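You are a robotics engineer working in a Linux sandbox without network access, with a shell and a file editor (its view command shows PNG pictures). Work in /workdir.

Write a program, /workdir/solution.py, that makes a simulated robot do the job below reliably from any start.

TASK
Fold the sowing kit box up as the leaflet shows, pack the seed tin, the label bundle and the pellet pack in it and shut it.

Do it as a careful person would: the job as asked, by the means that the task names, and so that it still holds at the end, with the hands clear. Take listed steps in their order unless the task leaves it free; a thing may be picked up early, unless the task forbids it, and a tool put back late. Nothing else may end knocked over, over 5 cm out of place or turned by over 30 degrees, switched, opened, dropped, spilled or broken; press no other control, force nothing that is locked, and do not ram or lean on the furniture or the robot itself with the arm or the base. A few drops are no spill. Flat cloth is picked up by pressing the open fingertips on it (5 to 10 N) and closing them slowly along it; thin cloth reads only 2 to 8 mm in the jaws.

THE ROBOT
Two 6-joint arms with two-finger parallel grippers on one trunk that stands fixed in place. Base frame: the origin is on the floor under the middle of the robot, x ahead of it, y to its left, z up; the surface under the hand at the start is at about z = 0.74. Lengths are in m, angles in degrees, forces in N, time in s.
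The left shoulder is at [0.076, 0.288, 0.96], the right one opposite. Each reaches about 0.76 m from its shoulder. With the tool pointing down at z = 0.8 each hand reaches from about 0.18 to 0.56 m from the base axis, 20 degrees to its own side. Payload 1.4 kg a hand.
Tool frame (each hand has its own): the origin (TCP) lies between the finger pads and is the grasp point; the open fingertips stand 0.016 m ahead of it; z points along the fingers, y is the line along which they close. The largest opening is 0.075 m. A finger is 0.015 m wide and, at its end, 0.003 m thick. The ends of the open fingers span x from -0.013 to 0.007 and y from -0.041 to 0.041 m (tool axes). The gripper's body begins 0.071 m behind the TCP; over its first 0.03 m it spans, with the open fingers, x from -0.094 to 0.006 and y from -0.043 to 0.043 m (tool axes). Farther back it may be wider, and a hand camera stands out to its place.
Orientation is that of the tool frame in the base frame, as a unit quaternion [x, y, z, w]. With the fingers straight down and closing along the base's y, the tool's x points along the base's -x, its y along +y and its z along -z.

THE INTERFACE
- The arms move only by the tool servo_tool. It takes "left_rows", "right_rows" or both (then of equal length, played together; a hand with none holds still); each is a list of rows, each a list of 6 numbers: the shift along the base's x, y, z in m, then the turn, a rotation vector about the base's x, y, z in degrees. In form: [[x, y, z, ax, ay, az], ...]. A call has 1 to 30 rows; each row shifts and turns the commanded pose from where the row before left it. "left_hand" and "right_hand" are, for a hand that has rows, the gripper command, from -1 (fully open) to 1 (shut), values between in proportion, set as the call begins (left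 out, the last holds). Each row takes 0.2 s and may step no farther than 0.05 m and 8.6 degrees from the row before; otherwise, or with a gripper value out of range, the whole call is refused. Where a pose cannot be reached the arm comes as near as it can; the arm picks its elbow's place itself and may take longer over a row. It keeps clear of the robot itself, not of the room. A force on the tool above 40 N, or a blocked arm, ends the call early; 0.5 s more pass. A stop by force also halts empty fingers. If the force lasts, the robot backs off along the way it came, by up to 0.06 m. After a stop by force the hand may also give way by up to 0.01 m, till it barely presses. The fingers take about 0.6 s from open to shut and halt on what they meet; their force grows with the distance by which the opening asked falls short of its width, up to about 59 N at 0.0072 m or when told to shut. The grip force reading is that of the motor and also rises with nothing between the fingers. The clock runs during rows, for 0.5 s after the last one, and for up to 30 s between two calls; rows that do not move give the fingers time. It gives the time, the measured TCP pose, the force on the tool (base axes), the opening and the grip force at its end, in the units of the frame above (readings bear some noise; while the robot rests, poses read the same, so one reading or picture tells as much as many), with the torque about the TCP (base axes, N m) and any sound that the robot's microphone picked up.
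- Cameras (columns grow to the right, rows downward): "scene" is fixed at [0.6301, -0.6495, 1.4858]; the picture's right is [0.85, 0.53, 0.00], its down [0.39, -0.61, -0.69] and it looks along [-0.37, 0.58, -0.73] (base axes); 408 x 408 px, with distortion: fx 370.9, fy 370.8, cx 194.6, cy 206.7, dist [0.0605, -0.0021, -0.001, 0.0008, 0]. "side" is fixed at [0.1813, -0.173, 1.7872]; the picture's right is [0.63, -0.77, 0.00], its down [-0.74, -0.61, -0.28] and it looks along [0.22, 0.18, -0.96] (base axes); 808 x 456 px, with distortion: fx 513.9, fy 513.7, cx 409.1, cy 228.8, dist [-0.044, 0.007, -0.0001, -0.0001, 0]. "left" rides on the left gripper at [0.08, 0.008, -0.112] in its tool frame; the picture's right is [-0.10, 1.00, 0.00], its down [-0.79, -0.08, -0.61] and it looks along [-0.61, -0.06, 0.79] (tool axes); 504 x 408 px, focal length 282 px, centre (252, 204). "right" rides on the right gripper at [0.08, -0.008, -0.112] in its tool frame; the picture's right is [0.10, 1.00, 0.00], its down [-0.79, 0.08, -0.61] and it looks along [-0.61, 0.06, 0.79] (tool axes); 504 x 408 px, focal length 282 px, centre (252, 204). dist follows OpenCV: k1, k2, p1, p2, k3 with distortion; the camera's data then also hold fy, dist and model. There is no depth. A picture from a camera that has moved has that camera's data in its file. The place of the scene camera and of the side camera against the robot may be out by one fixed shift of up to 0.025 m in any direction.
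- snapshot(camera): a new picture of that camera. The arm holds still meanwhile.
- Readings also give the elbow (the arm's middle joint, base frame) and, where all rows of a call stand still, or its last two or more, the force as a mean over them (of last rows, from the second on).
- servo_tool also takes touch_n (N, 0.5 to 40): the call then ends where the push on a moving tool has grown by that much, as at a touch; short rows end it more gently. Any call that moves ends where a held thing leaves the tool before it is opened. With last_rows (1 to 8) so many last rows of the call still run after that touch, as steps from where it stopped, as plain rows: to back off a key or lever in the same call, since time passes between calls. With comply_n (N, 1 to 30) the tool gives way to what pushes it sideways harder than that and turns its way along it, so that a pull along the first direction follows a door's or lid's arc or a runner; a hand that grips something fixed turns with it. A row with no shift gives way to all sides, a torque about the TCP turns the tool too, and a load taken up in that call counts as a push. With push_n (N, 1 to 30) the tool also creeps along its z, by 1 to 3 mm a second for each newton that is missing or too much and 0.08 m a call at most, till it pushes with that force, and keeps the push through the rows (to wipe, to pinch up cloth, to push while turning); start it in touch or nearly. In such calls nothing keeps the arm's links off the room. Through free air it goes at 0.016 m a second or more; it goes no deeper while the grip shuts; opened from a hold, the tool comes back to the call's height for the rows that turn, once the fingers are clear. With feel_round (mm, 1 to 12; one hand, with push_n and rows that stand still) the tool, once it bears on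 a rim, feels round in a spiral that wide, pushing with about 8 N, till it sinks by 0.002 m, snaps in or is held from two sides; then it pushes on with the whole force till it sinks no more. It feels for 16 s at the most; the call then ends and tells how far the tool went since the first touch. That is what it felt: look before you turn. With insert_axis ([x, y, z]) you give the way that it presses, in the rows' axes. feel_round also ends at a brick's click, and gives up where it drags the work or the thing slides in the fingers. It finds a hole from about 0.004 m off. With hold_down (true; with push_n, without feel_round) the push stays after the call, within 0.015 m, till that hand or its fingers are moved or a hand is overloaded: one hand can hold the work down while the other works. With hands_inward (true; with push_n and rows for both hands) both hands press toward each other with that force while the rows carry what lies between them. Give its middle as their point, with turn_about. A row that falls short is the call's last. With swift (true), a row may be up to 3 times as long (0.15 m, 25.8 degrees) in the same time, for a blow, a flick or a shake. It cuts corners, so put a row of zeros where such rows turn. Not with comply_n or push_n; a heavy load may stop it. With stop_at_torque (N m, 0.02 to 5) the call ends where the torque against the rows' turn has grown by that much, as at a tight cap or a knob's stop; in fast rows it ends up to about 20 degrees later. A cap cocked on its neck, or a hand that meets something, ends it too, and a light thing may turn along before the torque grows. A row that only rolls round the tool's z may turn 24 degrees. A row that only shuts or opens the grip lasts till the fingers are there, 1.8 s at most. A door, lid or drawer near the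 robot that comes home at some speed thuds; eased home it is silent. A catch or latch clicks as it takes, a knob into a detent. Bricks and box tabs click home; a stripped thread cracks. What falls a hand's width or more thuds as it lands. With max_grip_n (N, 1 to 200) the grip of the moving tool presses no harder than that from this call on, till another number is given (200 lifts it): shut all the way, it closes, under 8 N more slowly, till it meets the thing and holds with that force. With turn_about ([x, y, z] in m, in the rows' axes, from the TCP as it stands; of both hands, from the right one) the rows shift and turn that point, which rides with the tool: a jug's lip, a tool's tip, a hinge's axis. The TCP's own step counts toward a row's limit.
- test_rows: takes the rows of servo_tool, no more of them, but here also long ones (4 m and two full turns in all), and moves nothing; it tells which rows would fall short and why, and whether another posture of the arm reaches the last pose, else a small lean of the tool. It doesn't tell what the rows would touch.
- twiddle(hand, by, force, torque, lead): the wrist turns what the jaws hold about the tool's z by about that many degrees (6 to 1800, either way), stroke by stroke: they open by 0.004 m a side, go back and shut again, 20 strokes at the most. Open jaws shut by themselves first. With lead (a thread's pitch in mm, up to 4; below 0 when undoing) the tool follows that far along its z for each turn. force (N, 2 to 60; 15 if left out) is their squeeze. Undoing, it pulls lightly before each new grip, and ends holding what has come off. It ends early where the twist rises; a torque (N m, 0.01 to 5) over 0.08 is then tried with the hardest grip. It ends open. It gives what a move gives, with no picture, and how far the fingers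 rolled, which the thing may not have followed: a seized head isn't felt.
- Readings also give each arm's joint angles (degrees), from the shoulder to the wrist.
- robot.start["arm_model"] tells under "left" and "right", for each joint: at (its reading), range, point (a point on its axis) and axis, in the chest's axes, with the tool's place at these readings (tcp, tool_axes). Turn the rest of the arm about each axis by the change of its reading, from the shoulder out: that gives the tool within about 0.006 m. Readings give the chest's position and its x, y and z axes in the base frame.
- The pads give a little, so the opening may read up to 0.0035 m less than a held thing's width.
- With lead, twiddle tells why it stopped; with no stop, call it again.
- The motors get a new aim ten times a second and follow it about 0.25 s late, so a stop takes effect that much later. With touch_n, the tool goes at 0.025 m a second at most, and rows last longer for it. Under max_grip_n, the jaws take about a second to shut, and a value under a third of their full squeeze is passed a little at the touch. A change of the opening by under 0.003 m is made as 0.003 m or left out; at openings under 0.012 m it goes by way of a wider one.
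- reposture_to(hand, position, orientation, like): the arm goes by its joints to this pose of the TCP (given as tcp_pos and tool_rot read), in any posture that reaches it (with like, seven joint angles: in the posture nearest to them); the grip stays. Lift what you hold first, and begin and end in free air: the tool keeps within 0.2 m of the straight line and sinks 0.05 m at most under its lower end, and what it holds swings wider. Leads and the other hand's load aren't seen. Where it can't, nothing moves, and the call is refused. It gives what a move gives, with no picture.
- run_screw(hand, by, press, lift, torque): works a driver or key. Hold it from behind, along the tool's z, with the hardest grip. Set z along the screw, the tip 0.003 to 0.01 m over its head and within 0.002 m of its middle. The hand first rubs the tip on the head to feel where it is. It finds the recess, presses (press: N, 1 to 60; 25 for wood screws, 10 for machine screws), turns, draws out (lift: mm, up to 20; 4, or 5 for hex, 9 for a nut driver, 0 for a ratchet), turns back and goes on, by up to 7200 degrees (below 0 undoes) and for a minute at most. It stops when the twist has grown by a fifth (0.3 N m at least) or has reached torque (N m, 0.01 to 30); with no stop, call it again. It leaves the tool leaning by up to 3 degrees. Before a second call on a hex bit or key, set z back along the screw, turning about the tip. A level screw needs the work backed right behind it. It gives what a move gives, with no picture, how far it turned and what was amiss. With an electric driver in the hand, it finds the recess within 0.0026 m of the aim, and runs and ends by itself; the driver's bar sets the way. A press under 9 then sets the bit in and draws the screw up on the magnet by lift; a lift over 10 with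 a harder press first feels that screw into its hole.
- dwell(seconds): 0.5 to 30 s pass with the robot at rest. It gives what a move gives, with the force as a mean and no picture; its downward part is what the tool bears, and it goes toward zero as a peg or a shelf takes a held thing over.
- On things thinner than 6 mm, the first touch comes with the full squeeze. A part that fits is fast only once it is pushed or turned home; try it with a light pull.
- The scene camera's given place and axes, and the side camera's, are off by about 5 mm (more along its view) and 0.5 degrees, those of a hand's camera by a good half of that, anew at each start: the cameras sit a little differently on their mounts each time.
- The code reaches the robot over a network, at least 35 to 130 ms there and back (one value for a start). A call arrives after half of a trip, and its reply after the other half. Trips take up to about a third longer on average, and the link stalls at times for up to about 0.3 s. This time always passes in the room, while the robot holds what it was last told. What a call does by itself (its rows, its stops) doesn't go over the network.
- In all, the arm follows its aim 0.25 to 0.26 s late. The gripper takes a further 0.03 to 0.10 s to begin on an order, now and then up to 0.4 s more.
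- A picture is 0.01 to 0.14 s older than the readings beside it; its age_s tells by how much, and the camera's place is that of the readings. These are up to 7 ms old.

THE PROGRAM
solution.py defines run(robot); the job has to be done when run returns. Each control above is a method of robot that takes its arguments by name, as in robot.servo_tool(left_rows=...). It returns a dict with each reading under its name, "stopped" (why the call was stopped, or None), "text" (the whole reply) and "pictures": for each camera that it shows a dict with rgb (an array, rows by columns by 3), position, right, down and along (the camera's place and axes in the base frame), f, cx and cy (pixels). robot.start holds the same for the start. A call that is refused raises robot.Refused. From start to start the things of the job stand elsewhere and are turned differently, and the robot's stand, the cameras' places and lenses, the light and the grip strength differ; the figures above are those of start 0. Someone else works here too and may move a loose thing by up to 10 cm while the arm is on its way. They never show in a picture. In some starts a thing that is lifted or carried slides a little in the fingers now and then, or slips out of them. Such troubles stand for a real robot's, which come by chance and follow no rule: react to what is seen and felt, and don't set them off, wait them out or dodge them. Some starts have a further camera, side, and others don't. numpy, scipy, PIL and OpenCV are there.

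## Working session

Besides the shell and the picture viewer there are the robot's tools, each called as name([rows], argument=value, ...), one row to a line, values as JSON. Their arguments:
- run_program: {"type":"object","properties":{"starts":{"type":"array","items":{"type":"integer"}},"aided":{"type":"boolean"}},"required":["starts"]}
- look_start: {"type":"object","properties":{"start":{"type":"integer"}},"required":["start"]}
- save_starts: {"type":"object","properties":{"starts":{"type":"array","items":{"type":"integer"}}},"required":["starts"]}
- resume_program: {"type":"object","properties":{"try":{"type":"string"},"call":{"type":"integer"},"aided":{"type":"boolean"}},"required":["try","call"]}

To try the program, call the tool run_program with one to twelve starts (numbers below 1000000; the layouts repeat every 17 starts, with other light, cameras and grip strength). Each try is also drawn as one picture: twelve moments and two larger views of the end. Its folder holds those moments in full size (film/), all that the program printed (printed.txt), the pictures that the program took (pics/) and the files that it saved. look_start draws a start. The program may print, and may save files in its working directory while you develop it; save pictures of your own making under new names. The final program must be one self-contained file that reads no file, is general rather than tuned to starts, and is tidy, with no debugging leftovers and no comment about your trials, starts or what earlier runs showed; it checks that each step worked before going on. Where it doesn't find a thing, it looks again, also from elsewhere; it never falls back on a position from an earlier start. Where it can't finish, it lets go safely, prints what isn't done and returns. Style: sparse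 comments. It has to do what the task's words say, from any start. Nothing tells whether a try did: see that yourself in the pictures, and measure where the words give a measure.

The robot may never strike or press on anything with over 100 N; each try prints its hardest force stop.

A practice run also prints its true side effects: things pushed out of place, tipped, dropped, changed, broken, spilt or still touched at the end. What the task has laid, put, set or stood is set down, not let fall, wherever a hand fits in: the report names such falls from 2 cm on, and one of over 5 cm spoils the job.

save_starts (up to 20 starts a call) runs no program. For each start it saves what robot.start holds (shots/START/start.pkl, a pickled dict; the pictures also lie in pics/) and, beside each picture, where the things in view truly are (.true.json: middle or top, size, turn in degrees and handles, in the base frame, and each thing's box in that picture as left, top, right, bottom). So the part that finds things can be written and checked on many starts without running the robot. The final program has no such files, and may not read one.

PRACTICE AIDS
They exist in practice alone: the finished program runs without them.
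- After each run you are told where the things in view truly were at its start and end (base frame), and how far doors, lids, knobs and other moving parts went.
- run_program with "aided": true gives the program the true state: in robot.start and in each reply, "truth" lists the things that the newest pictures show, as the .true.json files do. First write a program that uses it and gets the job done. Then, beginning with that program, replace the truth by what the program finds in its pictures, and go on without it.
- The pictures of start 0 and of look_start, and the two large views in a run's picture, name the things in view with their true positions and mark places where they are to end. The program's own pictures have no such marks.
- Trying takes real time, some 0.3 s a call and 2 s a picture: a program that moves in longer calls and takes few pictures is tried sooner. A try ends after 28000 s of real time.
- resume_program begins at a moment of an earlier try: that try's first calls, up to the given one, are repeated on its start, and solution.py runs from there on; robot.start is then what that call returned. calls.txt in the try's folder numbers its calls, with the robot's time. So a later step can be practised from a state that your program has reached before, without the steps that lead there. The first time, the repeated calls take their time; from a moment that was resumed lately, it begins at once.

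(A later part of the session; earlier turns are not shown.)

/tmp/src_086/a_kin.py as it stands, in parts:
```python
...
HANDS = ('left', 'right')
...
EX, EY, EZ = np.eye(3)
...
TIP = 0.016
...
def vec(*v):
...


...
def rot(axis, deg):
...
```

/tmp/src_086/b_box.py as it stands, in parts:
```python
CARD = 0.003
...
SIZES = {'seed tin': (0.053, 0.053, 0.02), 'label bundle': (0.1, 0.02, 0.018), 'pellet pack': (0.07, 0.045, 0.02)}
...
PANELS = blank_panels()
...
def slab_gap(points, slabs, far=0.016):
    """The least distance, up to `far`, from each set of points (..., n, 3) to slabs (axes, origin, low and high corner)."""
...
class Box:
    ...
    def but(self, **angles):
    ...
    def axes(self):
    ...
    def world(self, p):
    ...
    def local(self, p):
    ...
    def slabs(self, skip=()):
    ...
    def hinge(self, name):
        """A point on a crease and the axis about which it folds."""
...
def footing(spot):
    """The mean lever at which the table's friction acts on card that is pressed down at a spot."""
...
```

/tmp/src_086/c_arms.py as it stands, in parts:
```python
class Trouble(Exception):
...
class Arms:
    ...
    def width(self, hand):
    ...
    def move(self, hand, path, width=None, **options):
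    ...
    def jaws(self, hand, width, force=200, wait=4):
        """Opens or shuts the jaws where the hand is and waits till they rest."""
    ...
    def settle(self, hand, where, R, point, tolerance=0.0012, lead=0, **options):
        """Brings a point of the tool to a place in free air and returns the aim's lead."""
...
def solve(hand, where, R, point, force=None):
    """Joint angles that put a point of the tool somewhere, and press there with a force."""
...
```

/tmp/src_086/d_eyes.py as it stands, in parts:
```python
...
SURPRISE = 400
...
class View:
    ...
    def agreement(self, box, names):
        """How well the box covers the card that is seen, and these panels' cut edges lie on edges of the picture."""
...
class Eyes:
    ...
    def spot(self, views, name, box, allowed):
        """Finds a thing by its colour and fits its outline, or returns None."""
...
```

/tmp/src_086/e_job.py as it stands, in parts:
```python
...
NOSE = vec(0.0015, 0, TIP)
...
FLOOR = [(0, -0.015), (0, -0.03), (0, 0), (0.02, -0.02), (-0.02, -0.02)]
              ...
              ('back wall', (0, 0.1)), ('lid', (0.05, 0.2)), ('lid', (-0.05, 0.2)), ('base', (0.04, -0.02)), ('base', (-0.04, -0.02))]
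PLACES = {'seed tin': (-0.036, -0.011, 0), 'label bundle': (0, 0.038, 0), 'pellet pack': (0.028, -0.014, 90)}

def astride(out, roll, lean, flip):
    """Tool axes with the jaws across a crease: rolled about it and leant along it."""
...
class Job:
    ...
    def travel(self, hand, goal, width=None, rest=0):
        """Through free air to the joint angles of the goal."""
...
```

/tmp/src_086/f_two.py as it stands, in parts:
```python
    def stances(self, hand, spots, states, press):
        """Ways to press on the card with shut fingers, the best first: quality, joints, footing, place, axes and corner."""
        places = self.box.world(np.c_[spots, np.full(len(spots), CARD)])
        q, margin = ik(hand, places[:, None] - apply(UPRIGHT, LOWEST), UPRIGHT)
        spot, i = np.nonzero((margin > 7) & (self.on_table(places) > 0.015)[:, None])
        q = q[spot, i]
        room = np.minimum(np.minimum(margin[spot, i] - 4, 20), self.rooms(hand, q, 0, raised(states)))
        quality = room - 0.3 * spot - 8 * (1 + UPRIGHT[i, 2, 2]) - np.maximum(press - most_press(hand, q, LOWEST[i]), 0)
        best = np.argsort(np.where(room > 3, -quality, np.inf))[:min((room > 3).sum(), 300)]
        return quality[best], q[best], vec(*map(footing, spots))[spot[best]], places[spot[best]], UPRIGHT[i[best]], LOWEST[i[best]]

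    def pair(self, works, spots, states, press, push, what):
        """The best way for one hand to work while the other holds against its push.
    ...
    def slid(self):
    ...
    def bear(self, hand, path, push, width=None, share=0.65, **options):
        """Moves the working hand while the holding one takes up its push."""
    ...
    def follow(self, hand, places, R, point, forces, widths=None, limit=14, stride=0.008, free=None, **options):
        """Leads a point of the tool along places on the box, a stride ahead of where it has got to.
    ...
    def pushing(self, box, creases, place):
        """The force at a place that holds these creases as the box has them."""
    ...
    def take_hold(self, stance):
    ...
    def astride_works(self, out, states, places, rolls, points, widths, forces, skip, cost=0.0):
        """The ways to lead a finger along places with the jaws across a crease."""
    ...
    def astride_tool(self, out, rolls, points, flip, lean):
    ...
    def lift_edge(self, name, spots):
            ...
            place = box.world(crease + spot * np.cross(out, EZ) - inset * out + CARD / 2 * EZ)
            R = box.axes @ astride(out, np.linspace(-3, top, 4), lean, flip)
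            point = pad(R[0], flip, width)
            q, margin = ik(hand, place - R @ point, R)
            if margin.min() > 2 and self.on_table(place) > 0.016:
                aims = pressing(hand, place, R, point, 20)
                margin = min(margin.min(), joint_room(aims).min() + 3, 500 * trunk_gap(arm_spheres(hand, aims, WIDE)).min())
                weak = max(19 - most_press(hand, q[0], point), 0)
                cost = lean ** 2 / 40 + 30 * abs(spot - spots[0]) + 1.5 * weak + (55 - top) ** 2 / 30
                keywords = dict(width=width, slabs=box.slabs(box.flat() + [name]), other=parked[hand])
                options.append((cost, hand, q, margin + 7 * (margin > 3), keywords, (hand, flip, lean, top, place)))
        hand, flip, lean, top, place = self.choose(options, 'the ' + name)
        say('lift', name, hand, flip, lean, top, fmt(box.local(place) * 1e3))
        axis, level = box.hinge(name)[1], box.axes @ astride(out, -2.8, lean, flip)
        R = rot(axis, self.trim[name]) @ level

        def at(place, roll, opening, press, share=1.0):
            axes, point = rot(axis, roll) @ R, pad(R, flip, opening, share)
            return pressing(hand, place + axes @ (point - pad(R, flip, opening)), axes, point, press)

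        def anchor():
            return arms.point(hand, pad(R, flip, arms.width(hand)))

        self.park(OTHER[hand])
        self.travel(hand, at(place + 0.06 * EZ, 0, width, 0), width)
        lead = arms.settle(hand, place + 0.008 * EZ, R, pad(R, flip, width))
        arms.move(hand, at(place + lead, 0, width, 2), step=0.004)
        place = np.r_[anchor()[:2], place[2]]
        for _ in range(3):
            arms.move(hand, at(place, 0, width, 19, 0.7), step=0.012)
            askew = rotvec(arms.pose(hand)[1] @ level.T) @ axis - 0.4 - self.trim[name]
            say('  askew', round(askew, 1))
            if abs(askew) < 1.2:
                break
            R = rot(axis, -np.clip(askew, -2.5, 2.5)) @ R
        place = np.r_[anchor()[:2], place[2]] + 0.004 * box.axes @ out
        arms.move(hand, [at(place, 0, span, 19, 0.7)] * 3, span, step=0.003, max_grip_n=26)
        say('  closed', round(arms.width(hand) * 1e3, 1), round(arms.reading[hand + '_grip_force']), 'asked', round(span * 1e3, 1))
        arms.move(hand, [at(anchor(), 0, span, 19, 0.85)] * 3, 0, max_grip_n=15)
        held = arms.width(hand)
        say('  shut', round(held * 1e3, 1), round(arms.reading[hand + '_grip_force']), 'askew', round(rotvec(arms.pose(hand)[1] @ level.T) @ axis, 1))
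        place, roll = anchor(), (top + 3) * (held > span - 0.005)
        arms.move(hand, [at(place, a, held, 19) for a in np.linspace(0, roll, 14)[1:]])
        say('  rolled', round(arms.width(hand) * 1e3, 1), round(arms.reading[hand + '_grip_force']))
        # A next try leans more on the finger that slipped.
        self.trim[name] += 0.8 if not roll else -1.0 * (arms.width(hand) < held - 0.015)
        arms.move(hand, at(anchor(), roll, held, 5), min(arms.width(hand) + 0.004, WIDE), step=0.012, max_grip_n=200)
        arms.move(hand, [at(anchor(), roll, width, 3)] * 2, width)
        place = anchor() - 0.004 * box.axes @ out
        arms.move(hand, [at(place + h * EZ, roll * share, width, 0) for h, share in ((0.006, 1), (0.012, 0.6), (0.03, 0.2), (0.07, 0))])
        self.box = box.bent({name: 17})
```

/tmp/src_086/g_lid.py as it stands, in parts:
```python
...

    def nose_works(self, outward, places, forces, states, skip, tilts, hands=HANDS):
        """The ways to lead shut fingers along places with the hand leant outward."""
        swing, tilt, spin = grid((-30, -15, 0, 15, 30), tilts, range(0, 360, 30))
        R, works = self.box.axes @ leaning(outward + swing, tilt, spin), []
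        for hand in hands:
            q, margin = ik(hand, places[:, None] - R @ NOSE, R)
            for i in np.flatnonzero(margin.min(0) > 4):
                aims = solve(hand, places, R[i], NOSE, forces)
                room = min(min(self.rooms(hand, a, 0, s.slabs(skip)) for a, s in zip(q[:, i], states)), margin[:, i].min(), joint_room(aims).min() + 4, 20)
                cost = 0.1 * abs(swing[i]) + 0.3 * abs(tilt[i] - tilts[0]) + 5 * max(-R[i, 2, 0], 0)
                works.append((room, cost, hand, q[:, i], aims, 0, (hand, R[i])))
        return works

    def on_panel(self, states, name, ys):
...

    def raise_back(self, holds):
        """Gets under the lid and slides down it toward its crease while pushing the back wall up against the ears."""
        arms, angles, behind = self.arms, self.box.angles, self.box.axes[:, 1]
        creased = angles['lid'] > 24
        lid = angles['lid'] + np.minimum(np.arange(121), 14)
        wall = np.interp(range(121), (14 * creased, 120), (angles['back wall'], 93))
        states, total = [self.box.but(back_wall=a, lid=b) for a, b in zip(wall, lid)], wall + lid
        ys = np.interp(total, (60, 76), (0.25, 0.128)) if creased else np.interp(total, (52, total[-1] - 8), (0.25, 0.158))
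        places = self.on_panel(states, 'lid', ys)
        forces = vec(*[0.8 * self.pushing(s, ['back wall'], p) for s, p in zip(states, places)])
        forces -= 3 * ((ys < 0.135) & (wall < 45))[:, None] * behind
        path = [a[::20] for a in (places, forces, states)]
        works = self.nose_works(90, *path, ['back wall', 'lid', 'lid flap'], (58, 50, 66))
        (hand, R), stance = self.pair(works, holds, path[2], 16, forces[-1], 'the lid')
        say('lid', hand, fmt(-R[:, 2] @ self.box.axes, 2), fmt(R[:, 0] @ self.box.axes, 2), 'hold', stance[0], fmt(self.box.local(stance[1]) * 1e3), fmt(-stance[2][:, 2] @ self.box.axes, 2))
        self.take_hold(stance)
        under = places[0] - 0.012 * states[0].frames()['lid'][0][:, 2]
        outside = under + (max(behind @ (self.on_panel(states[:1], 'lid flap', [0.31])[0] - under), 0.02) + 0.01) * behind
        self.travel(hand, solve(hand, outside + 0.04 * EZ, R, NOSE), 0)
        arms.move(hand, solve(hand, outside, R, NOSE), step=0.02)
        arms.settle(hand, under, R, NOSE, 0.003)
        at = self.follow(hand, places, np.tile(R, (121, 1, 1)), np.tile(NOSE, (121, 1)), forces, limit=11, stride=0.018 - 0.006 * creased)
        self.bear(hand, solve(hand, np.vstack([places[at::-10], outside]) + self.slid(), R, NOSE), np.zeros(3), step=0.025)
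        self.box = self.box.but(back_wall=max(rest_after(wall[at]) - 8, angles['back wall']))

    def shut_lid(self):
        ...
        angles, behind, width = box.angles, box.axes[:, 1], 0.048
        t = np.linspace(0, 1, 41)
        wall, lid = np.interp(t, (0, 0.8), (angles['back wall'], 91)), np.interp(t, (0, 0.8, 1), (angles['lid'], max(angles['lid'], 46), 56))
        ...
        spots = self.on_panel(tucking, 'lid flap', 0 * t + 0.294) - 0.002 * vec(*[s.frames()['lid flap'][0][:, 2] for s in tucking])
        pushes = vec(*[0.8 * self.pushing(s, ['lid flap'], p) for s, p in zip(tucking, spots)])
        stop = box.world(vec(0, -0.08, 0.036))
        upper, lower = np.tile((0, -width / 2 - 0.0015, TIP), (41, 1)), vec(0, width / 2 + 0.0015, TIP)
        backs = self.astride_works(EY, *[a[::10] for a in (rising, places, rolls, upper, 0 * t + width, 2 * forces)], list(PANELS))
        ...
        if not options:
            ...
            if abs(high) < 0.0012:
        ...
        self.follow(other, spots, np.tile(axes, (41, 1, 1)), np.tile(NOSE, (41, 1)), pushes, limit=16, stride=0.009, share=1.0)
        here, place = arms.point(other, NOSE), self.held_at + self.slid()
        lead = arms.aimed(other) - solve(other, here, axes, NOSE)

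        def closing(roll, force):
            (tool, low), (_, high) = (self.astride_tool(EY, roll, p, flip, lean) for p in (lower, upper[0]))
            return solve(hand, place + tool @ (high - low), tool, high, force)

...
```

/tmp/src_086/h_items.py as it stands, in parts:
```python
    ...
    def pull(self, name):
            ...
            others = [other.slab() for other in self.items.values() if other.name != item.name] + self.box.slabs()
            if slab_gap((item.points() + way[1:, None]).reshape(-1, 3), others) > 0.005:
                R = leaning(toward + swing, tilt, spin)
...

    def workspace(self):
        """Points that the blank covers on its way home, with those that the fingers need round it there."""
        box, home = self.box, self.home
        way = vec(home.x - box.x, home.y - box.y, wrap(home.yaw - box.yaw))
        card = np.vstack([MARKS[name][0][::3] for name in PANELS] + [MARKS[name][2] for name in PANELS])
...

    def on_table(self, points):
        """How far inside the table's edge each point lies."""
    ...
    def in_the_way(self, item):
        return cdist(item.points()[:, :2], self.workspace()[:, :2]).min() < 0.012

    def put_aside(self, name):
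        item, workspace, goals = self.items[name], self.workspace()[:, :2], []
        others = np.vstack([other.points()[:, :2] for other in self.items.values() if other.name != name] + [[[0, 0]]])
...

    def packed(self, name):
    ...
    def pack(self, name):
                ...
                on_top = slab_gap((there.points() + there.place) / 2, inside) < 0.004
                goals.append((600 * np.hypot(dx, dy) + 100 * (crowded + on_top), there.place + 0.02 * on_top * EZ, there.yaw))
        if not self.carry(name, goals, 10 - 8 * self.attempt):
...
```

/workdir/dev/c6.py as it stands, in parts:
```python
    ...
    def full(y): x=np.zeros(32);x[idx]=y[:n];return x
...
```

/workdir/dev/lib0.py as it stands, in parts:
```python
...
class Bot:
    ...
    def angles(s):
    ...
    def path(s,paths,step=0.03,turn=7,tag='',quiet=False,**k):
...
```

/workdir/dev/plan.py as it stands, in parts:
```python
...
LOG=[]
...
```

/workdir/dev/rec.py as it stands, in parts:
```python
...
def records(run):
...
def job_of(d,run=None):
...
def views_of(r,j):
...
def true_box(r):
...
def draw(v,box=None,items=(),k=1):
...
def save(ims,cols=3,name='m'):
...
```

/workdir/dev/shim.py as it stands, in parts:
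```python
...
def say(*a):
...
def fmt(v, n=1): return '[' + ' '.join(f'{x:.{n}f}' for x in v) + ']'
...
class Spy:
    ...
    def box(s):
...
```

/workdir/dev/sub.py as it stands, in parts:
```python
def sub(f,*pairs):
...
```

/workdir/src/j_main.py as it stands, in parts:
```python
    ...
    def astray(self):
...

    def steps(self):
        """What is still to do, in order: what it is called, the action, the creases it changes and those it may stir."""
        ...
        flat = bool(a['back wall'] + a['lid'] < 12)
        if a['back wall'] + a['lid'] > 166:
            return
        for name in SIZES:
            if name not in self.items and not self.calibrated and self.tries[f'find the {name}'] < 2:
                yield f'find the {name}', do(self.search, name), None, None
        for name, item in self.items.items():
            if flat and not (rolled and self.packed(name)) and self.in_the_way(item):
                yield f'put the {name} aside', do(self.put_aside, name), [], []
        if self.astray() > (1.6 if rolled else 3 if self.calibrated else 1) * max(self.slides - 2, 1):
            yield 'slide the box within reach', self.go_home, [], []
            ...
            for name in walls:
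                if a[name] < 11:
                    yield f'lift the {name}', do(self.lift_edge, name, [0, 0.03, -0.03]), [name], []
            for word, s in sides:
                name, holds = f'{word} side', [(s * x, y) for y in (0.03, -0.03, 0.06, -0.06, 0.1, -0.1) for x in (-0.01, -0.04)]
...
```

```bash
cd /workdir && sed -n '/def fit/,/def spot/p' src/d_eyes.py | head -150; sed -n '/^def footing/,/^$/p;/^def raised/,/^$/p;/^def rest_after/,/^$/p' src/*.py; sed -n 1,12p dev/tk.py
```

```text
    def fit(self, views, box, reaches, creases=(), names=PANELS, calibrate=False):
        """Fits the box's pose, these creases (name -> spread), the joints' play and maybe the rig to the card's outline."""
        creases, start = dict(creases), box
        rig = slice(3 + len(creases), 3 + len(creases) + RIG_SIZE)
        spread = np.r_[0.05, 0.05, 15, list(creases.values()), np.ones(RIG_SIZE), np.tile(PLAY, len(views))]
        prior = np.diag(spread ** -2.0)
        prior[rig, rig] = self.certainty * (1 if calibrate else 1e6)
        x = np.r_[np.zeros(rig.start), (self.rig - self.known) * calibrate, np.ravel([v.play for v in views])]
        for reach in reaches:
            rows, misses = [], []
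            for i, view in enumerate(views):
                twists = self.place(view)
                points, slope, miss, owner = view.rims(box, names, reach)
                moments, J = np.c_[np.cross(points, slope), slope], np.zeros((len(miss), len(x)))
                J[:, :3] = np.c_[slope[:, :2], moments @ turning(EZ, vec(box.x, box.y, 0))]
                for k, name in enumerate(creases):
                    J[:, 3 + k] = moments @ turning(*box.hinge(name)[::-1]) * np.isin(owner, family(name))
                J[:, rig][:, self.part(view.hand)] = -moments @ twists.T
                J[:, rig.stop + 6 * i:][:, ZEROS] = -moments @ twists[ZEROS].T
                rows.append(J)
                misses.append(miss)
            J, miss, step = np.vstack(rows), np.concatenate(misses), np.zeros(len(x))
            for scale in np.geomspace(reach, max(reach / 6, 0.6), 5):
                weight = 1 / (1 + ((miss - J @ step) / scale) ** 2) / max(scale, 0.8) ** 2
                certainty = J.T @ (J * weight[:, None]) + prior
                step = np.linalg.solve(certainty, J.T @ (weight * miss) - prior @ x)
            x += step
            box = Box(start.x + x[0], start.y + x[1], start.yaw + x[2], start.angles)
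            box = box.bent({n: start.angles[n] + a for n, a in zip(creases, x[3:])})
            self.rig = self.known + x[rig] if calibrate else self.rig
            for view, play in zip(views, x[rig.stop:].reshape(-1, 6)):
                view.play = play.copy()
                self.place(view)
        return box, np.linalg.inv(certainty)[rig, rig]

    def calibrate(self, views, guesses):
        """Finds the flat blank near one of these guesses and the arms' errors, taking the views in one by one."""
        results = []
        for box in guesses:
            self.rig = self.known
            for view in views:
                view.play = np.zeros(6)
            for n in range(1, len(views) + 1):
                box, _ = self.fit(views[:n], box, (32, 20, 12, 6), calibrate=True)
            box, spread = self.fit(views, box, (4, 3, 2), calibrate=True)
            results.append((sum(v.agreement(box, PANELS) for v in views), box, spread, self.rig, [v.play for v in views]))
        say('agreement', *[round(r[0]) for r in results])
        _, box, spread, self.rig, plays = max(results, key=lambda r: r[0])
        self.known, self.certainty = self.rig, np.linalg.inv(spread)
        for view, play in zip(views, plays):
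            view.play = play
            self.place(view)
        MEASURED.update(self.builds())
        return box

    def scan(self, views, box, names, angles, gain=0):
        """The best of these angles for these creases. With a gain, the outline alone must show it to be better by so much."""
        states = [box] + [box.bent(dict(zip(names, a))) for a in np.reshape(angles, (-1, len(names)))]
        scores = vec(*[sum(v.agreement(s, [] if gain else family(names[0])) for v in views) for s in states])
        return states[np.argmax(scores)] if scores.max() > scores[0] + gain else box

    def trace(self, views, box, changed, loose):
        """Fits the box from a pose near the true one. The changed creases may have any angle, the loose ones a little more or less."""
        steady = [n for n in PANELS if not any(n in family(c) for c in changed)]
        box = self.fit(views, box, (24, 12, 6, 3), names=steady)[0]
        for _ in range(2):
            for pair, angles in PAIRS.items():
                if set(pair) <= set(changed):
                    box = self.scan(views, box, pair, angles)
            for name in changed:
                if name not in ('back wall', 'lid'):
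                    box = self.scan(views, box, [name], swing(name))
        nudges = vec(-1, 1, -2, 2, -4, 4, -6, 6, -9, 9)
        pairs = [(a, b) for a in changed + loose for b in changed + loose if b in family(a)[1:] and 'ear' not in b]
        for names in (pairs + [[name] for name in changed + loose]) * 3:
            box = self.scan(views, box, names, vec(*[box.angles[n] for n in names]) + np.outer(nudges, (1, -1)[:len(names)]))
        return self.fit(views, box, (3, 2), dict.fromkeys(changed + loose, 1.5))[0]

    def track(self, views, box, changed, loose):
        """The box as these views show it, even if it has been moved or other creases have been bent."""

        def score(state):
            return sum(v.agreement(state, PANELS) for v in views)

        best = self.trace(views, box, changed, loose)
        for guess in (box, best):
            found = self.locate(views, guess, 0.108, 30)
            if np.hypot(found.x - best.x, found.y - best.y) > 0.014 or abs(wrap(found.yaw - best.yaw)) > 7:
                best = max(best, self.trace(views, found, changed, loose), key=score)
        for name in PANELS:
            if name not in changed + ['wall top'] and abs(best.angles[name]) > 8:
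                bent = self.scan(views, best, [name], swing(name), SURPRISE)
                if bent is not best:
                    say('   surprise', name, round(best.angles[name]), round(bent.angles[name]), round(score(bent) - score(best)))
                    best = self.trace(views, bent, changed, loose + [name])
        return best

    def spot(self, views, name, box, allowed):
            def fits(pose):
                item = Item(name, (*pose[:2], z), pose[2])
                return [sum(masked(image, v.project(item.points(*part))) for part, image in e) for v, e in zip(views, evidence)]

            def refined(pose):
                for step in np.repeat((0.008, 0.004, 0.002, 0.001, 0.0005), 3):
                    pose = max(pose + step * moves, key=lambda p: sum(fits(p)))
                return pose

            moves, offset = np.r_[[[0, 0, 0]], np.eye(3), -np.eye(3)] * (1, 1, 1000), BAND_OFFSET * (name == 'label bundle')
            starts = [max((vec(x - offset * cosd(a), y - offset * sind(a), a) for a in range(first, first + 180, 15)), key=lambda p: sum(fits(p)))
                      for first in (0, 180)[:1 + (offset > 0)]]
            pose = max(map(refined, starts), key=lambda p: sum(fits(p)))
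            item = Item(name, (*pose[:2], z), pose[2])
            areas = [cv2.contourArea(cv2.convexHull(v.project(item.points()).astype('f4'))) for v in views]
            best = max(best, ((np.array(fits(pose)) / (np.array(areas) + 50)).max(), item), key=lambda b: b[0])
        return best[1]


def plan_view(views, step=0.004):
    """The table's plane in cells, and for each view which of them look like table, card or paper, and which it sees."""
    x, y = np.meshgrid(np.arange(0.1, 0.95, step), np.arange(-0.7, 0.7, step), indexing='ij')
    cells = np.dstack([x, y, 0 * x + TABLE])
    return cells, [np.moveaxis(sample(np.dstack([v.table, v.brown, v.white, v.free]).astype('f4'), v.project(cells)) > 0.5, 2, 0) for v in views]


def find_table(views, box):
    """Half-planes that bound the part of the table top that was seen."""
    cells, layers = plan_view(views)
    votes = sum(2.0 * table - seen for table, _, _, seen in layers)
    top = cv2.morphologyEx((votes > 0).astype('u1'), cv2.MORPH_OPEN, np.ones((5, 5)))
    top |= slab_gap(cells[..., None, :], box.slabs()) < 0.012
    _, labels, stats, _ = cv2.connectedComponentsWithStats(top)
    inside = (labels == 1 + np.argmax(stats[1:, 4])) & (votes > 0)
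    return ConvexHull(cells[inside][:, :2]).equations


def find_leaflet(views):
    """The leaflet's foot is the nearest long line along which the table gives way to white paper."""
    cells, layers = plan_view(views)
    foot = np.any([table[:-5] & table[1:-4] & ~table[2:-3] & white[4:-1] & white[5:] for table, _, white, _ in layers], axis=0)
    points, lines = cells[2:-3][foot], []
    for angle in np.arange(-40, 40.5, 1):
        across, along = (points @ rot(EZ, angle))[:, :2].T
        for offset in np.arange(0.35, 0.9, 0.003):
            on = np.unique(np.round(along[np.abs(across - offset) < 0.005] / 0.004)) * 0.004
            run = max(np.split(on, np.flatnonzero(np.diff(on) > 0.05) + 1), key=len)
            if len(run) > 30:
                ends = vec((offset, run[0], TABLE), (offset, max(run[-1], run[0] + LEAFLET_WIDTH), TABLE)) @ rot(EZ, angle).T
                lines.append((len(run), ends))
    if lines:
        nearest = min(ends[:, 0].mean() for _, ends in lines)
def raised(states):
    """The slabs of all panels that are off the table in any of these states."""
    return list({np.round(slab[0], 2).tobytes() + slab[2].tobytes(): slab for s in states for slab in s.slabs(s.flat())}.values())

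def rest_after(angle):
    return float(np.clip(0.62 * (angle - 18), 0, 95))

def footing(spot):
    """The mean lever at which the table's friction acts on card that is pressed down at a spot."""
    low, high = next(e for e in EXTENTS.values() if (e[0][:2] <= spot).all() and (spot <= e[1][:2]).all())
    corners = grid(*zip(low[:2], high[:2])).T
    offsets = np.abs(corners - spot)
    return (1 - offsets / (high - low)[:2]).prod(1) @ np.linalg.norm(offsets, axis=1)

# offline check of track on recorded looks:  tk.py [shake] [run ...]
import sys;sys.path.insert(0,'/workdir/dev')
from rec import *
import time,os
shake=float(sys.argv[1]);runs=sys.argv[2:] or [os.path.basename(d) for d in sorted(glob.glob('/workdir/runs/07[7-9]*')+glob.glob('/workdir/runs/08*'))]
rng=np.random.default_rng(1);bad=n=0;cpu=0;E=[]
for run in runs:
    if not os.path.exists(f'/workdir/runs/{run}/rec.pkl'): continue
    for r in records(run):
        if r['kind']!='look' or len(r['shots'])<2 or 'sowing kit box' not in r['truth']: continue
        j=job_of(r['before']);V=views_of(r,j);T=true_box(r);b=j.box
        if shake:
```

```bash
cd /workdir && sed -n '/^def swing/,/^$/p' src/*.py; grep -n "^PAIRS" -A3 src/*.py; sed -n '/def spring/,/^$/p' src/b_box.py; cat > dev/lf.py <<'EOF'
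import sys;sys.path.insert(0,'/workdir/dev')
from rec import *
ims=[]
for run,n in (('086_start42',1032),('086_start42',1129),('086_start35',846),('086_start35',694)):
    r=[x for x in records(run) if x['kind']=='look' and x['n']==n][0]
    j=job_of(r['after']);V=views_of(r,j);T=true_box(r)
    for v in V: ims.append(draw(v,j.box))
    sc=[(a,round(sum(v.agreement(j.box.but(back_wall=T.angles['back wall'],lid=T.angles['lid'],lid_flap=a),PANELS) for v in V))) for a in range(-80,121,20)]
    print(run,n,{k:round(T.angles[k]) for k in ('back wall','lid','lid flap')},{k:round(j.box.angles[k]) for k in ('back wall','lid','lid flap')},sc, round(sum(v.agreement(j.box,PANELS) for v in V)))
save(ims,4)
EOF
python dev/lf.py
```

```text
def swing(name):
    return np.arange(-60 if 'ear' in name else 0, 125, 4)

src/d_eyes.py:8:PAIRS = {('front wall', 'inner wall'): grid(range(0, 97, 8), range(0, 113, 8)).T,
src/d_eyes.py-9-         ('back wall', 'lid'): np.r_[grid(range(0, 61, 6), range(0, 73, 6)).T, [(88, a) for a in (70, 78, 86, 94)]]}
src/d_eyes.py-10-PLAY = vec(0.16, 0.12, 0.08, 0.17, 0.22, 0.25)
src/d_eyes.py-11-
    def spring(self, name, angle):
        """The moment that holds a crease at an angle, from where it rests now."""
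        _, crease, out, outline = PANELS[name]
        edge = outline[np.abs((outline - crease[:2]) @ out[:2]) < 0.001]
        strain = min(angle - self.angles[name], 17.5 + 0.3 * max(angle, 25))
        return CREASE * np.ptp(edge, axis=0).max() * np.radians(strain + 6)

086_start42 1032 {'back wall': 50, 'lid': 45, 'lid flap': 1} {'back wall': 50, 'lid': 39, 'lid flap': 32} [(-80, 43663), (-60, 44033), (-40, 43742), (-20, 44319), (0, 45316), (20, 43803), (40, 41944), (60, 40961), (80, 41899), (100, 41284), (120, 40907)] 45561
086_start42 1129 {'back wall': 88, 'lid': 96, 'lid flap': -72} {'back wall': 89, 'lid': 72, 'lid flap': 104} [(-80, 32328), (-60, 31724), (-40, 31527), (-20, 30789), (0, 29560), (20, 29059), (40, 29584), (60, 30349), (80, 30785), (100, 30782), (120, 30833)] 31549
086_start35 846 {'back wall': 52, 'lid': 52, 'lid flap': -6} {'back wall': 52, 'lid': 42, 'lid flap': 37} [(-80, 41915), (-60, 41110), (-40, 40964), (-20, 41832), (0, 42688), (20, 40405), (40, 38838), (60, 38928), (80, 38805), (100, 38405), (120, 38459)] 42108
086_start35 694 {'back wall': 41, 'lid': 0, 'lid flap': 18} {'back wall': 40, 'lid': -1, 'lid flap': 30} [(-80, 55192), (-60, 55219), (-40, 56138), (-20, 57276), (0, 58555), (20, 59613), (40, 58205), (60, 57504), (80, 56706), (100, 56069), (120, 56201)] 60106
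```

View /workdir/pics/m.png

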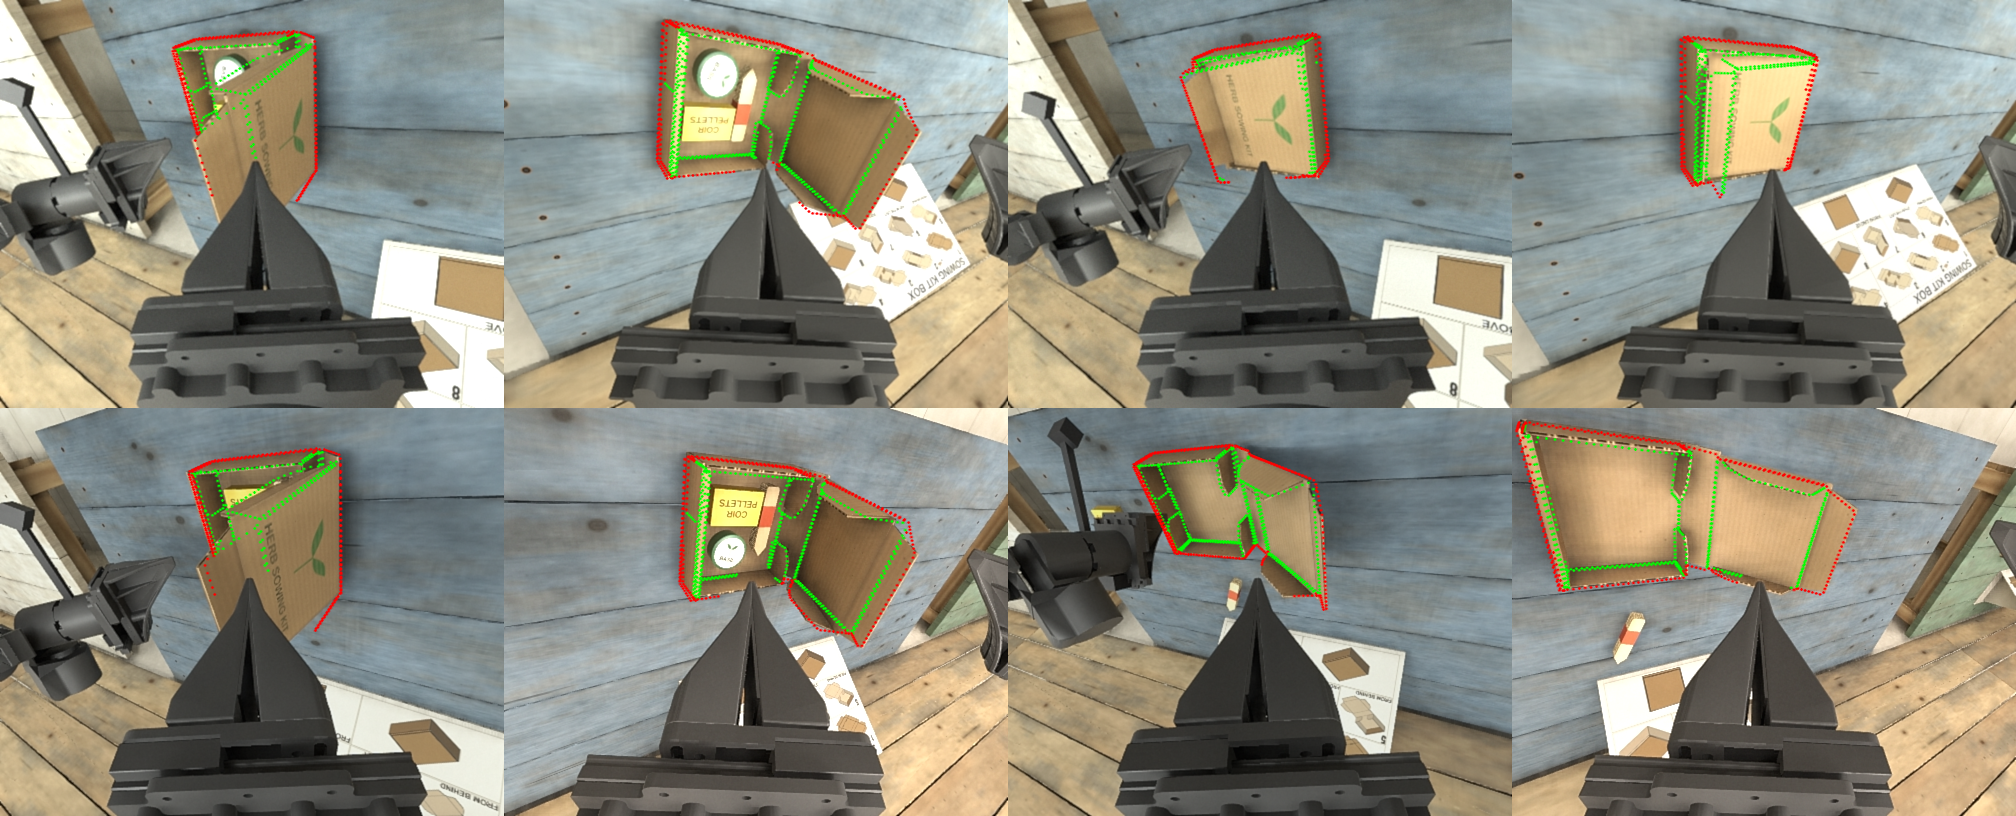

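```bash
cd /workdir && cp -r src /tmp/src_ctx17 && cat > /tmp/e1.py <<'EOF'
import sys;sys.path.insert(0,'/workdir/dev')
from sub import sub
sub('src/g_lid.py',
"""        pushes = vec(*[0.8 * self.pushing(s, ['lid flap'], p) for s, p in zip(tucking, spots)])
""","""        pushes = vec(*[0.8 * self.pushing(s, ['lid flap'], p) for s, p in zip(tucking, spots)])
        pushes /= np.maximum(np.linalg.norm(pushes, axis=1, keepdims=True) / 4.4, 1)
""",
"""        here, place = arms.point(other, NOSE), self.held_at + self.slid()
""","""        here, place = arms.point(other, NOSE), self.held_at + self.slid()
        if behind @ (here - self.slid() - spots[-1]) > 0.014:
            arms.move(other, solve(other, here - 0.08 * axes[:, 2], axes, NOSE), step=0.015)
            raise Trouble('the flap has slipped off the finger')
""",
"""    def nose_works(self, outward, places, forces, states, skip, tilts, hands=HANDS):""",
"""    def nose_works(self, outward, places, forces, states, skip, tilts, hands=HANDS, level=0):""",
"""5 * max(-R[i, 2, 0], 0)
""","""5 * max(-R[i, 2, 0], 0) + level * abs(R[i, 2, 0])
""",
"""['back wall', 'lid', 'lid flap'], (58, 50, 66))""","""['back wall', 'lid', 'lid flap'], (58, 50, 66), level=30)""",
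"""    def raise_back(self, holds):""",
'''    def crease_flap(self):
        """Pinches the flap of the open lid, draws the lid down and bends the flap over anew."""
        arms, angles = self.arms, self.box.angles
        first = angles['back wall'] + angles['lid']
        total = np.interp(range(61), (0, 40, 41, 60), (first, 10, 10, min(first, 100) - 8))
        rolls = np.r_[np.linspace(np.clip(first + angles['lid flap'] - 90, -35, 15), 38, 41), np.minimum(total[41:] - 30, 15)]
        shares = np.outer(total / first, (angles['back wall'], angles['lid']))
        states = [self.box.but(back_wall=a, lid=b, lid_flap=roll + 90 - a - b) for (a, b), roll in zip(shares, rolls)]
        places, points = self.on_panel(states, 'lid flap', 0 * total + 0.283), np.tile(TIP * EZ, (61, 1))
        forces = rot(EX, total) @ vec(0, 1.5, -0.5) @ self.box.axes.T
        path = [a[::10] for a in (states, places, rolls, points, 0 * total + 0.03, forces)]
        holds = [(*self.box.local(item.place)[:2], CARD + item.size[2]) for item in self.items.values() if self.packed(item.name)]
        works = self.astride_works(EY, *path, ['lid', 'lid flap', 'left lid wing', 'right lid wing'])
        (hand, flip, lean), stance = self.pair(works, holds or FLOOR, path[0], 12, forces[30], 'the flap')
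        say('flap', hand, flip, lean, 'hold', stance[0], fmt(self.box.local(stance[1]) * 1e3), fmt(-stance[2][:, 2] @ self.box.axes, 2))
        self.take_hold(stance)
        R, point = self.astride_tool(EY, rolls, points, flip, lean)
        self.travel(hand, solve(hand, places[0] - 0.06 * R[0][:, 2], R[0], point[0]), 0.07)
        arms.settle(hand, places[0], R[0], point[0], 0.003)
        arms.jaws(hand, 0, 25)
        self.follow(hand, places[:41], R, point, forces, limit=12, stride=0.03)
        self.bear(hand, [solve(hand, places[k] + self.slid(), R[k], point[k]) for k in (41, 45, 50, 55, 60)], np.zeros(3), step=0.025)
        arms.jaws(hand, 0.06)
        arms.move(hand, solve(hand, places[-1] + self.slid() - 0.07 * R[-1][:, 2], R[-1], point[-1]))
        self.box = states[-1].but(lid_flap=58)

    def raise_back(self, holds):''')
sub('src/f_two.py',
"""        places = self.box.world(np.c_[spots, np.full(len(spots), CARD)])
""","""        places = self.box.world(vec(*[(*spot, CARD)[:3] for spot in spots]))
""",
"""vec(*map(footing, spots))[spot[best]]""","""vec(*[footing(s[:2]) for s in spots])[spot[best]]""",
"""+ (55 - top) ** 2 / 30
""","""+ (55 - top) ** 2 / 30 + 4 * self.tries[name, hand, flip]
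""",
"""        axis, level = box.hinge(name)[1], box.axes @ astride(out, -2.8, lean, flip)
        R = rot(axis, self.trim[name]) @ level
""","""        way, axis, level = (name, hand, flip), box.hinge(name)[1], box.axes @ astride(out, -2.8, lean, flip)
        R, grip = rot(axis, self.trim[way]) @ level, (15, 11, 9)[self.tries[way] % 3]
        self.tries[way] += 1
""",
"""- 0.4 - self.trim[name]""","""- 0.4 - self.trim[way]""",
"""0, max_grip_n=15)
        held""","""0, max_grip_n=grip)
        held""",
"""        self.trim[name] += 0.8 if not roll else -1.0 * (arms.width(hand) < held - 0.015)""",
"""        self.trim[way] += 0.8 if not roll else -0.4 * (arms.width(hand) < held - 0.015)""")
sub('src/h_items.py',
"""            if slab_gap((item.points() + way[1:, None]).reshape(-1, 3), others) > 0.005:""",
"""            if slab_gap((item.points() + way[1:, None]).reshape(-1, 3), others) > 0.005 and self.on_table(item.place + way[-1]) > 0.05:""",
"""        box, home = self.box, self.home
        way = vec(home.x - box.x""","""        box, home = self.home if self.calibrated else self.box, self.home
        way = vec(home.x - box.x""",
"""                goals.append((600 * np.hypot(dx, dy) + 100 * (crowded + on_top), there""",
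"""                tight = max(0.009 - slab_gap(there.points(), inside), 0)
                goals.append((600 * np.hypot(dx, dy) + 1000 * tight + 100 * (crowded + on_top), there""")
sub('src/e_job.py',
"""PLACES = {'seed tin': (-0.036, -0.011, 0), 'label bundle': (0, 0.038, 0), 'pellet pack': (0.028, -0.014, 90)}""",
"""PLACES = {'seed tin': (-0.037, -0.014, 0), 'label bundle': (0, 0.041, 0), 'pellet pack': (0.028, -0.017, 90)}""")
sub('src/d_eyes.py',
"""def swing(name):
    return np.arange(-60 if 'ear' in name else 0, 125, 4)""",
"""def swing(box, name):
    return np.arange(-60 if 'ear' in name else -80 if name == 'lid flap' and box.angles['back wall'] > 30 else 0, 125, 4)""",
"""[name], swing(name))""","""[name], swing(box, name))""",
"""[name], swing(name), SURPRISE)""","""[name], swing(best, name), SURPRISE)""")
sub('src/j_main.py',
"""        if a['back wall'] + a['lid'] > 166:
            return
""","""        if a['back wall'] + a['lid'] > 166 and a['lid flap'] > 45:
            return
""",
"""        if self.astray() > (1.6 if rolled else 3 if self.calibrated else 1) * max(self.slides - 2, 1):""",
"""        crowded = any(slab_gap(item.points(), self.box.slabs()) < 0.03 for item in self.items.values() if not self.packed(item.name))
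        if self.astray() > (1 if crowded or not self.calibrated else 1.6 if rolled else 3) * max(self.slides - 2, 1):""",
"""                if a[name] < 11:
                    yield f'lift the {name}', do(self.lift_edge, name, [0, 0.03, -0.03]), [name], []""",
"""                if self.too_low(name, 'up'):
                    yield f'lift the {name}', do(self.lift_edge, name, [0, 0.03, -0.03]), [name], []""",
"""                if a[name] < 11:
                    yield f'lift the {name}', do(self.lift_edge, name, [-s * 0.013, s * 0.012]), [name], []
            if a['lid flap'] < 11:""",
"""                if self.too_low(name, 'in'):
                    yield f'lift the {name}', do(self.lift_edge, name, [-s * 0.013, s * 0.012]), [name], []
            if self.too_low('lid flap', 'in'):""",
"""    def steps(self):""",
'''    def too_low(self, name, way):
        """Whether no finger gets under a flap as it lies, or has just failed to."""
        return self.box.angles[name] < (18 if self.doing == f'fold the {name} {way}' else 11)

    def steps(self):''',
"""        for name in SIZES:
            if name not in self.items:
                yield f'find the {name}', do(self.search, name), None, None
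            if not""","""        if a['lid flap'] < 45 and self.doing != 'crease the lid flap' or self.doing == 'shut the lid' and self.tries[self.doing] % 3 == 0:
            yield 'crease the lid flap', self.crease_flap, ['back wall', 'lid', 'lid flap'], []
        for name in SIZES:
            if name not in self.items:
                yield f'find the {name}', do(self.search, name), None, None
            if not""")
EOF
python /tmp/e1.py; grep -n "swing(" src/*.py dev/*.py | head; sed -n '/^def slab_gap/,/^$/p' src/*.py; cat mk; ls runs/086_start42; for s in 34 36 37 43 46 47 49 50; do grep LOOK runs/086_start$s/out.txt | tail -1 | grep -o "BW=[^ ]* L=[^ ]* LF=[^ ]*"; done
```

```text
src/d_eyes.py:47:def swing(box, name):
src/d_eyes.py:357:                    box = self.scan(views, box, [name], swing(box, name))
src/d_eyes.py:377:                bent = self.scan(views, best, [name], swing(best, name), SURPRISE)
def slab_gap(points, slabs, far=0.016):
    """The least distance, up to `far`, from each set of points (..., n, 3) to slabs (axes, origin, low and high corner)."""
    flat = points.reshape(-1, 3)
    least = np.full(len(flat), far)
    bounds = [(R @ (low + high) / 2 + t, np.abs(R) @ (high - low) / 2 + far) for R, t, low, high in slabs]
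    near = np.flatnonzero(flat[:, 2] < max((middle[2] + half[2] for middle, half in bounds), default=0))
    x, y, z = flat[near].T.copy()
    for (R, t, low, high), (middle, half) in zip(slabs, bounds):
        i = near[(np.abs(x - middle[0]) < half[0]) & (np.abs(y - middle[1]) < half[1]) & (np.abs(z - middle[2]) < half[2])]
        p = (flat[i] - t) @ R
        least[i] = np.minimum(least[i], np.linalg.norm(np.maximum(np.maximum(low - p, p - high), 0), axis=1))
    return least.reshape(points.shape[:-1]).min(-1)

#!/bin/bash
# mk 'python options' [start|-] [run:call ...]
export OMP_NUM_THREADS=1 OPENBLAS_NUM_THREADS=1
cd /workdir; python - "${@:3}" > /tmp/state.py <<'P'
import sys,glob,pickle,zlib
B=[]
for a in sys.argv[1:]:
    run,n=a.split(':'); b=None
    f=open(glob.glob(f'runs/{run}*/states.pkl')[0],'rb')
    try:
        while True:
            d=pickle.load(f)
            if d['n']==int(n): b=d
    except EOFError: pass
    assert b; B.append(b)
print('\nSTATE_BYTES =',repr(zlib.compress(pickle.dumps(B)) if B else None))
P
cat src/*.py /tmp/state.py dev/shim.py > solution.py
if [ -f "$1" ]; then cat "$1" >> solution.py; else echo "$1" >> solution.py; fi
if [ "$2" != "-" ]; then python dev/dry.py ${2:-0}; else python -m py_compile solution.py; fi
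calls.txt
film
film.png
out.txt
pics
printed.txt
rec.pkl
solution.py
states.pkl
BW=88 L=95(-3) LF=85(-15)
BW=88 L=93(-6) LF=87(+21)
BW=88 L=93(-5) LF=87(-20)
BW=88 L=93(-6) LF=87(+21)
BW=88 L=94(-6) LF=86(-17)
BW=88 L=95(-2) LF=85(+25)
BW=88 L=92(-5) LF=87(-19)
BW=88 L=95(-2) LF=85(+27)
```

```bash
cd /workdir && cat > /tmp/e2.py <<'EOF'
import sys;sys.path.insert(0,'/workdir/dev')
from sub import sub
sub('src/h_items.py',
"""    def workspace(self):""","""    def workspace(self, box):""",
"""        box, home = self.home if self.calibrated else self.box, self.home
""","""        home = self.home
""",
"""self.workspace()[:, :2]).min() < 0.012""","""self.workspace(self.home if self.calibrated else self.box)[:, :2]).min() < 0.012""",
"""self.items[name], self.workspace()[:, :2], []""","""self.items[name], self.workspace(self.box)[:, :2], []""")
sub('src/j_main.py',
"""slab_gap(item.points(), self.box.slabs()) < 0.03 for""","""slab_gap(item.points(), self.box.slabs(), 0.03) < 0.025 for""",
"""        if a['lid flap'] < 45 and self.doing != 'crease the lid flap' or self.doing == 'shut the lid' and self.tries[self.doing] % 3 == 0:
""","""        failures = self.tries['shut the lid']
        if self.tries['crease the lid flap'] < (failures + 2 if a['lid flap'] < 45 else failures // 3):
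""")
EOF
python /tmp/e2.py; grep -n "workspace" src/*.py dev/*.py | cut -c1-140; cat > dev/cf.py <<'EOF'
import sys;sys.path.insert(0,'/workdir/dev')
from rec import *
for run in sys.argv[1:]:
    R=[x for x in records(run) if x['kind']=='look']
    r1=[x for x in R if x['doing']=='fold the back wall up'][0]; r2=[x for x in R if x['doing'].startswith('pack')][-1]
    for r,st in ((r1,dict(back_wall=41,lid=0,lid_flap=25)),(r2,dict(back_wall=41,lid=0,lid_flap=25)),(r2,dict(back_wall=50,lid=42,lid_flap=35)),(r2,dict(back_wall=52,lid=55,lid_flap=-25)),(r2,dict(back_wall=88,lid=94,lid_flap=-70))):
        j=job_of(r['after']);j.box=j.box.but(**st);LOG.clear();t=time.time()
        def th(s): raise Planned
        j.take_hold=th
        try: j.crease_flap()
        except Planned: pass
        except Trouble as e: LOG.append(str(e))
        print(run,list(st.values()),*LOG,'%.1fs'%(time.time()-t))
EOF
python dev/cf.py 086_start35 086_start42 086_start47 086_start50
```

```text
src/h_items.py:154:    def workspace(self, box):
src/h_items.py:167:        return cdist(item.points()[:, :2], self.workspace(self.home if self.calibrated else self.box)[:, :2]).min() < 0.0
src/h_items.py:170:        item, workspace, goals = self.items[name], self.workspace(self.box)[:, :2], []
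src/h_items.py:176:                room = cdist(points[:, :2], workspace).min()
086_start35 [41, 0, 25] flap left 1 0 hold right [0.0 -15.0 3.0] [-0.18 -0.18 0.97] 0.1s
086_start35 [41, 0, 25] flap left 1 0 hold right [-28.0 -14.0 23.0] [0.00 0.00 1.00] 0.1s
086_start35 [50, 42, 35] flap left 1 20 hold right [-28.0 -14.0 23.0] [0.00 -0.26 0.97] 0.1s
086_start35 [52, 55, -25] flap left 1 20 hold right [-28.0 -14.0 23.0] [0.00 -0.26 0.97] 0.1s
086_start35 [88, 94, -70] no way to reach the flap with both hands 0.1s
086_start42 [41, 0, 25] flap left 1 0 hold right [0.0 -15.0 3.0] [-0.33 -0.37 0.87] 0.1s
086_start42 [41, 0, 25] flap left 1 0 hold right [-36.0 -11.0 23.0] [0.00 0.00 1.00] 0.1s
086_start42 [50, 42, 35] flap left 1 20 hold right [23.0 -14.0 23.0] [-0.17 -0.19 0.97] 0.1s
086_start42 [52, 55, -25] flap left 1 20 hold right [23.0 -14.0 23.0] [-0.17 -0.19 0.97] 0.1s
086_start42 [88, 94, -70] no way to reach the flap with both hands 0.1s
086_start47 [41, 0, 25] flap left 1 10 hold right [-0.0 -15.0 3.0] [-0.00 -0.26 0.97] 0.1s
086_start47 [41, 0, 25] flap left 1 10 hold right [-36.0 -11.0 23.0] [-0.26 0.00 0.97] 0.1s
086_start47 [50, 42, 35] flap left 1 30 hold right [23.0 -14.0 23.0] [-0.18 -0.18 0.97] 0.1s
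086_start47 [52, 55, -25] flap left 1 30 hold right [-36.0 -11.0 23.0] [-0.00 -0.26 0.97] 0.1s
086_start47 [88, 94, -70] no way to reach the flap with both hands 0.1s
086_start50 [41, 0, 25] flap right -1 0 hold left [-0.0 -15.0 3.0] [0.00 -0.26 0.97] 0.1s
086_start50 [41, 0, 25] flap right -1 0 hold left [36.0 -11.0 23.0] [0.00 0.00 1.00] 0.1s
086_start50 [50, 42, 35] flap right -1 -20 hold left [-23.0 -20.0 23.0] [0.00 -0.26 0.97] 0.1s
086_start50 [52, 55, -25] flap right -1 -20 hold left [-23.0 -20.0 23.0] [0.00 -0.26 0.97] 0.1s
086_start50 [88, 94, -70] no way to reach the flap with both hands 0.1s
```

```bash
cd /workdir && sed -n '104,175p' dev/shim.py | cut -c1-220; head -3 runs/086_start42/calls.txt; grep -n "^1048\|^ *1048" runs/086_start42/calls.txt | cut -c1-150
```

```text
        Job.__init__(j, spy); spy.job = j
        if MOCK: robot.job = j
        take = j.eyes.take
        def taking(hand):
            v = take(hand); r = spy.shot; p = dict(r['pictures'][hand]); p['rgb'] = cv2.imencode('.png', np.asarray(p['rgb']))[1].tobytes()
            j.shots.append((hand, p, j.arms.width(hand))); j.seen.update(spy.fresh if r.get('truth') else {}); return v
        j.eyes.take = taking
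        if STATE: restore(j, STATE['job']); j.arms.aim = dict(STATE['aim']); j.holder = STATE['holder']; j.held_at = STATE['held_at']
    def noted(j, kind, fn, *a, **extra):
        j.shots, j.seen = [], {}; before = plain(j); t = time.process_time()
        try: return fn(j, *a)
        finally:
            record(kind, n=j.spy.n, doing=j.doing, before=before, after=plain(j), shots=j.shots, truth=dict(j.spy.truth), seen=list(j.seen), **extra)
            b = j.box; o = f'{kind.upper()} #{j.spy.n} t{j.spy.last["t"]:.0f} cpu{time.process_time() - t:.1f} box {b.x*1e3:.0f} {b.y*1e3:.0f} {b.yaw:.1f}'
            if 'sowing kit box' in j.spy.truth:
                T = j.spy.box(); o += f' err {(b.x-T.x)*1e3:.1f} {(b.y-T.y)*1e3:.1f} {wrap(b.yaw-T.yaw):.1f}'
                o += ' ' + ' '.join(f"{SHORT[n]}={T.angles[n]:.0f}" + ('' if n in j.seen else '?') + (f'({b.angles[n]-T.angles[n]:+.0f})' if abs(b.angles[n]-T.angles[n]) > 1.5 else '') for n in PANELS if max(abs(T.angles
                for n, i in j.items.items():
                    if n in j.seen and (kind != 'look' or np.linalg.norm(i.place[:2] - j.seen[n]['centre'][:2]) > 0.006): o += f" {n[-6:]}{fmt((i.place[:2] - j.seen[n]['centre'][:2]) * 1e3, 0)}" + ('' if i.round else f"{
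                if OPT['trust'] and kind == 'look' and not MOCK: j.box = (T if np.hypot(b.x - T.x, b.y - T.y) > 0.007 or abs(wrap(b.yaw - T.yaw)) > 2 else b).bent({n: T.angles[n] if n in j.seen else b.angles[n] for n in 
            else: o += ' ' + ' '.join(f'{SHORT[n]}={a:.0f}' for n, a in b.angles.items() if abs(a) > 1.5)
            say(o, *[f'MISSING {n}' for n in SIZES if n not in j.items]); j.spy.keep()
    def survey(j):
        if STATE: return
        j.noted('survey', Job.survey); d = plain(j)
        xs = np.arange(0.1, 0.45, 0.002); ys = np.arange(-0.7, 0, 0.002)
        say('  leaflet', *[fmt(p[:2], 3) for p in d['leaflet']], 'near', round(xs[np.argmax(j.on_table(np.c_[xs, 0 * xs]) > 0)], 3), 'right', round(ys[np.argmax(j.on_table(np.c_[0 * ys + 0.42, ys]) > 0)], 3), 'home', fmt
    def calibrate(j):
        j.noted('calibrate', Job.calibrate); say('  rig', *[fmt(r) for r in j.eyes.rig.reshape(2, -1)])
    def look(j, changed=(), loose=()): j.noted('look', Job.look, changed, loose, changed=list(changed), loose=list(loose))
    def look_again(j, hand, item): return j.noted('hover', Job.look_again, hand, item, name=item.name)
    def inspect(j, name): return j.noted('inspect', Job.inspect, name, name=name)
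    def search(j, name): j.noted('search', Job.search, name, name=name)
    def steps(j):
        for step in Job.steps(j):
            if OPT['until'] and re.search(OPT['until'], step[0]) or j.tries[step[0]] >= OPT['limit'] and 'slide' not in step[0]: raise Stop
            yield step
def run(robot):
    job = DevJob(robot)
    try: job.work(); say('DONE')
    except Stop: say('STOPPED')
    except Trouble as trouble:
        say('FAILED', job.doing, trouble); job.recover()
    except Exception:
        import traceback; say('CRASH', traceback.format_exc())
        if MOCK: raise
1 3.6 s servo_tool
2 6.3 s servo_tool
3 6.4 s snapshot
1048:1048 1988.0 s snapshot
```

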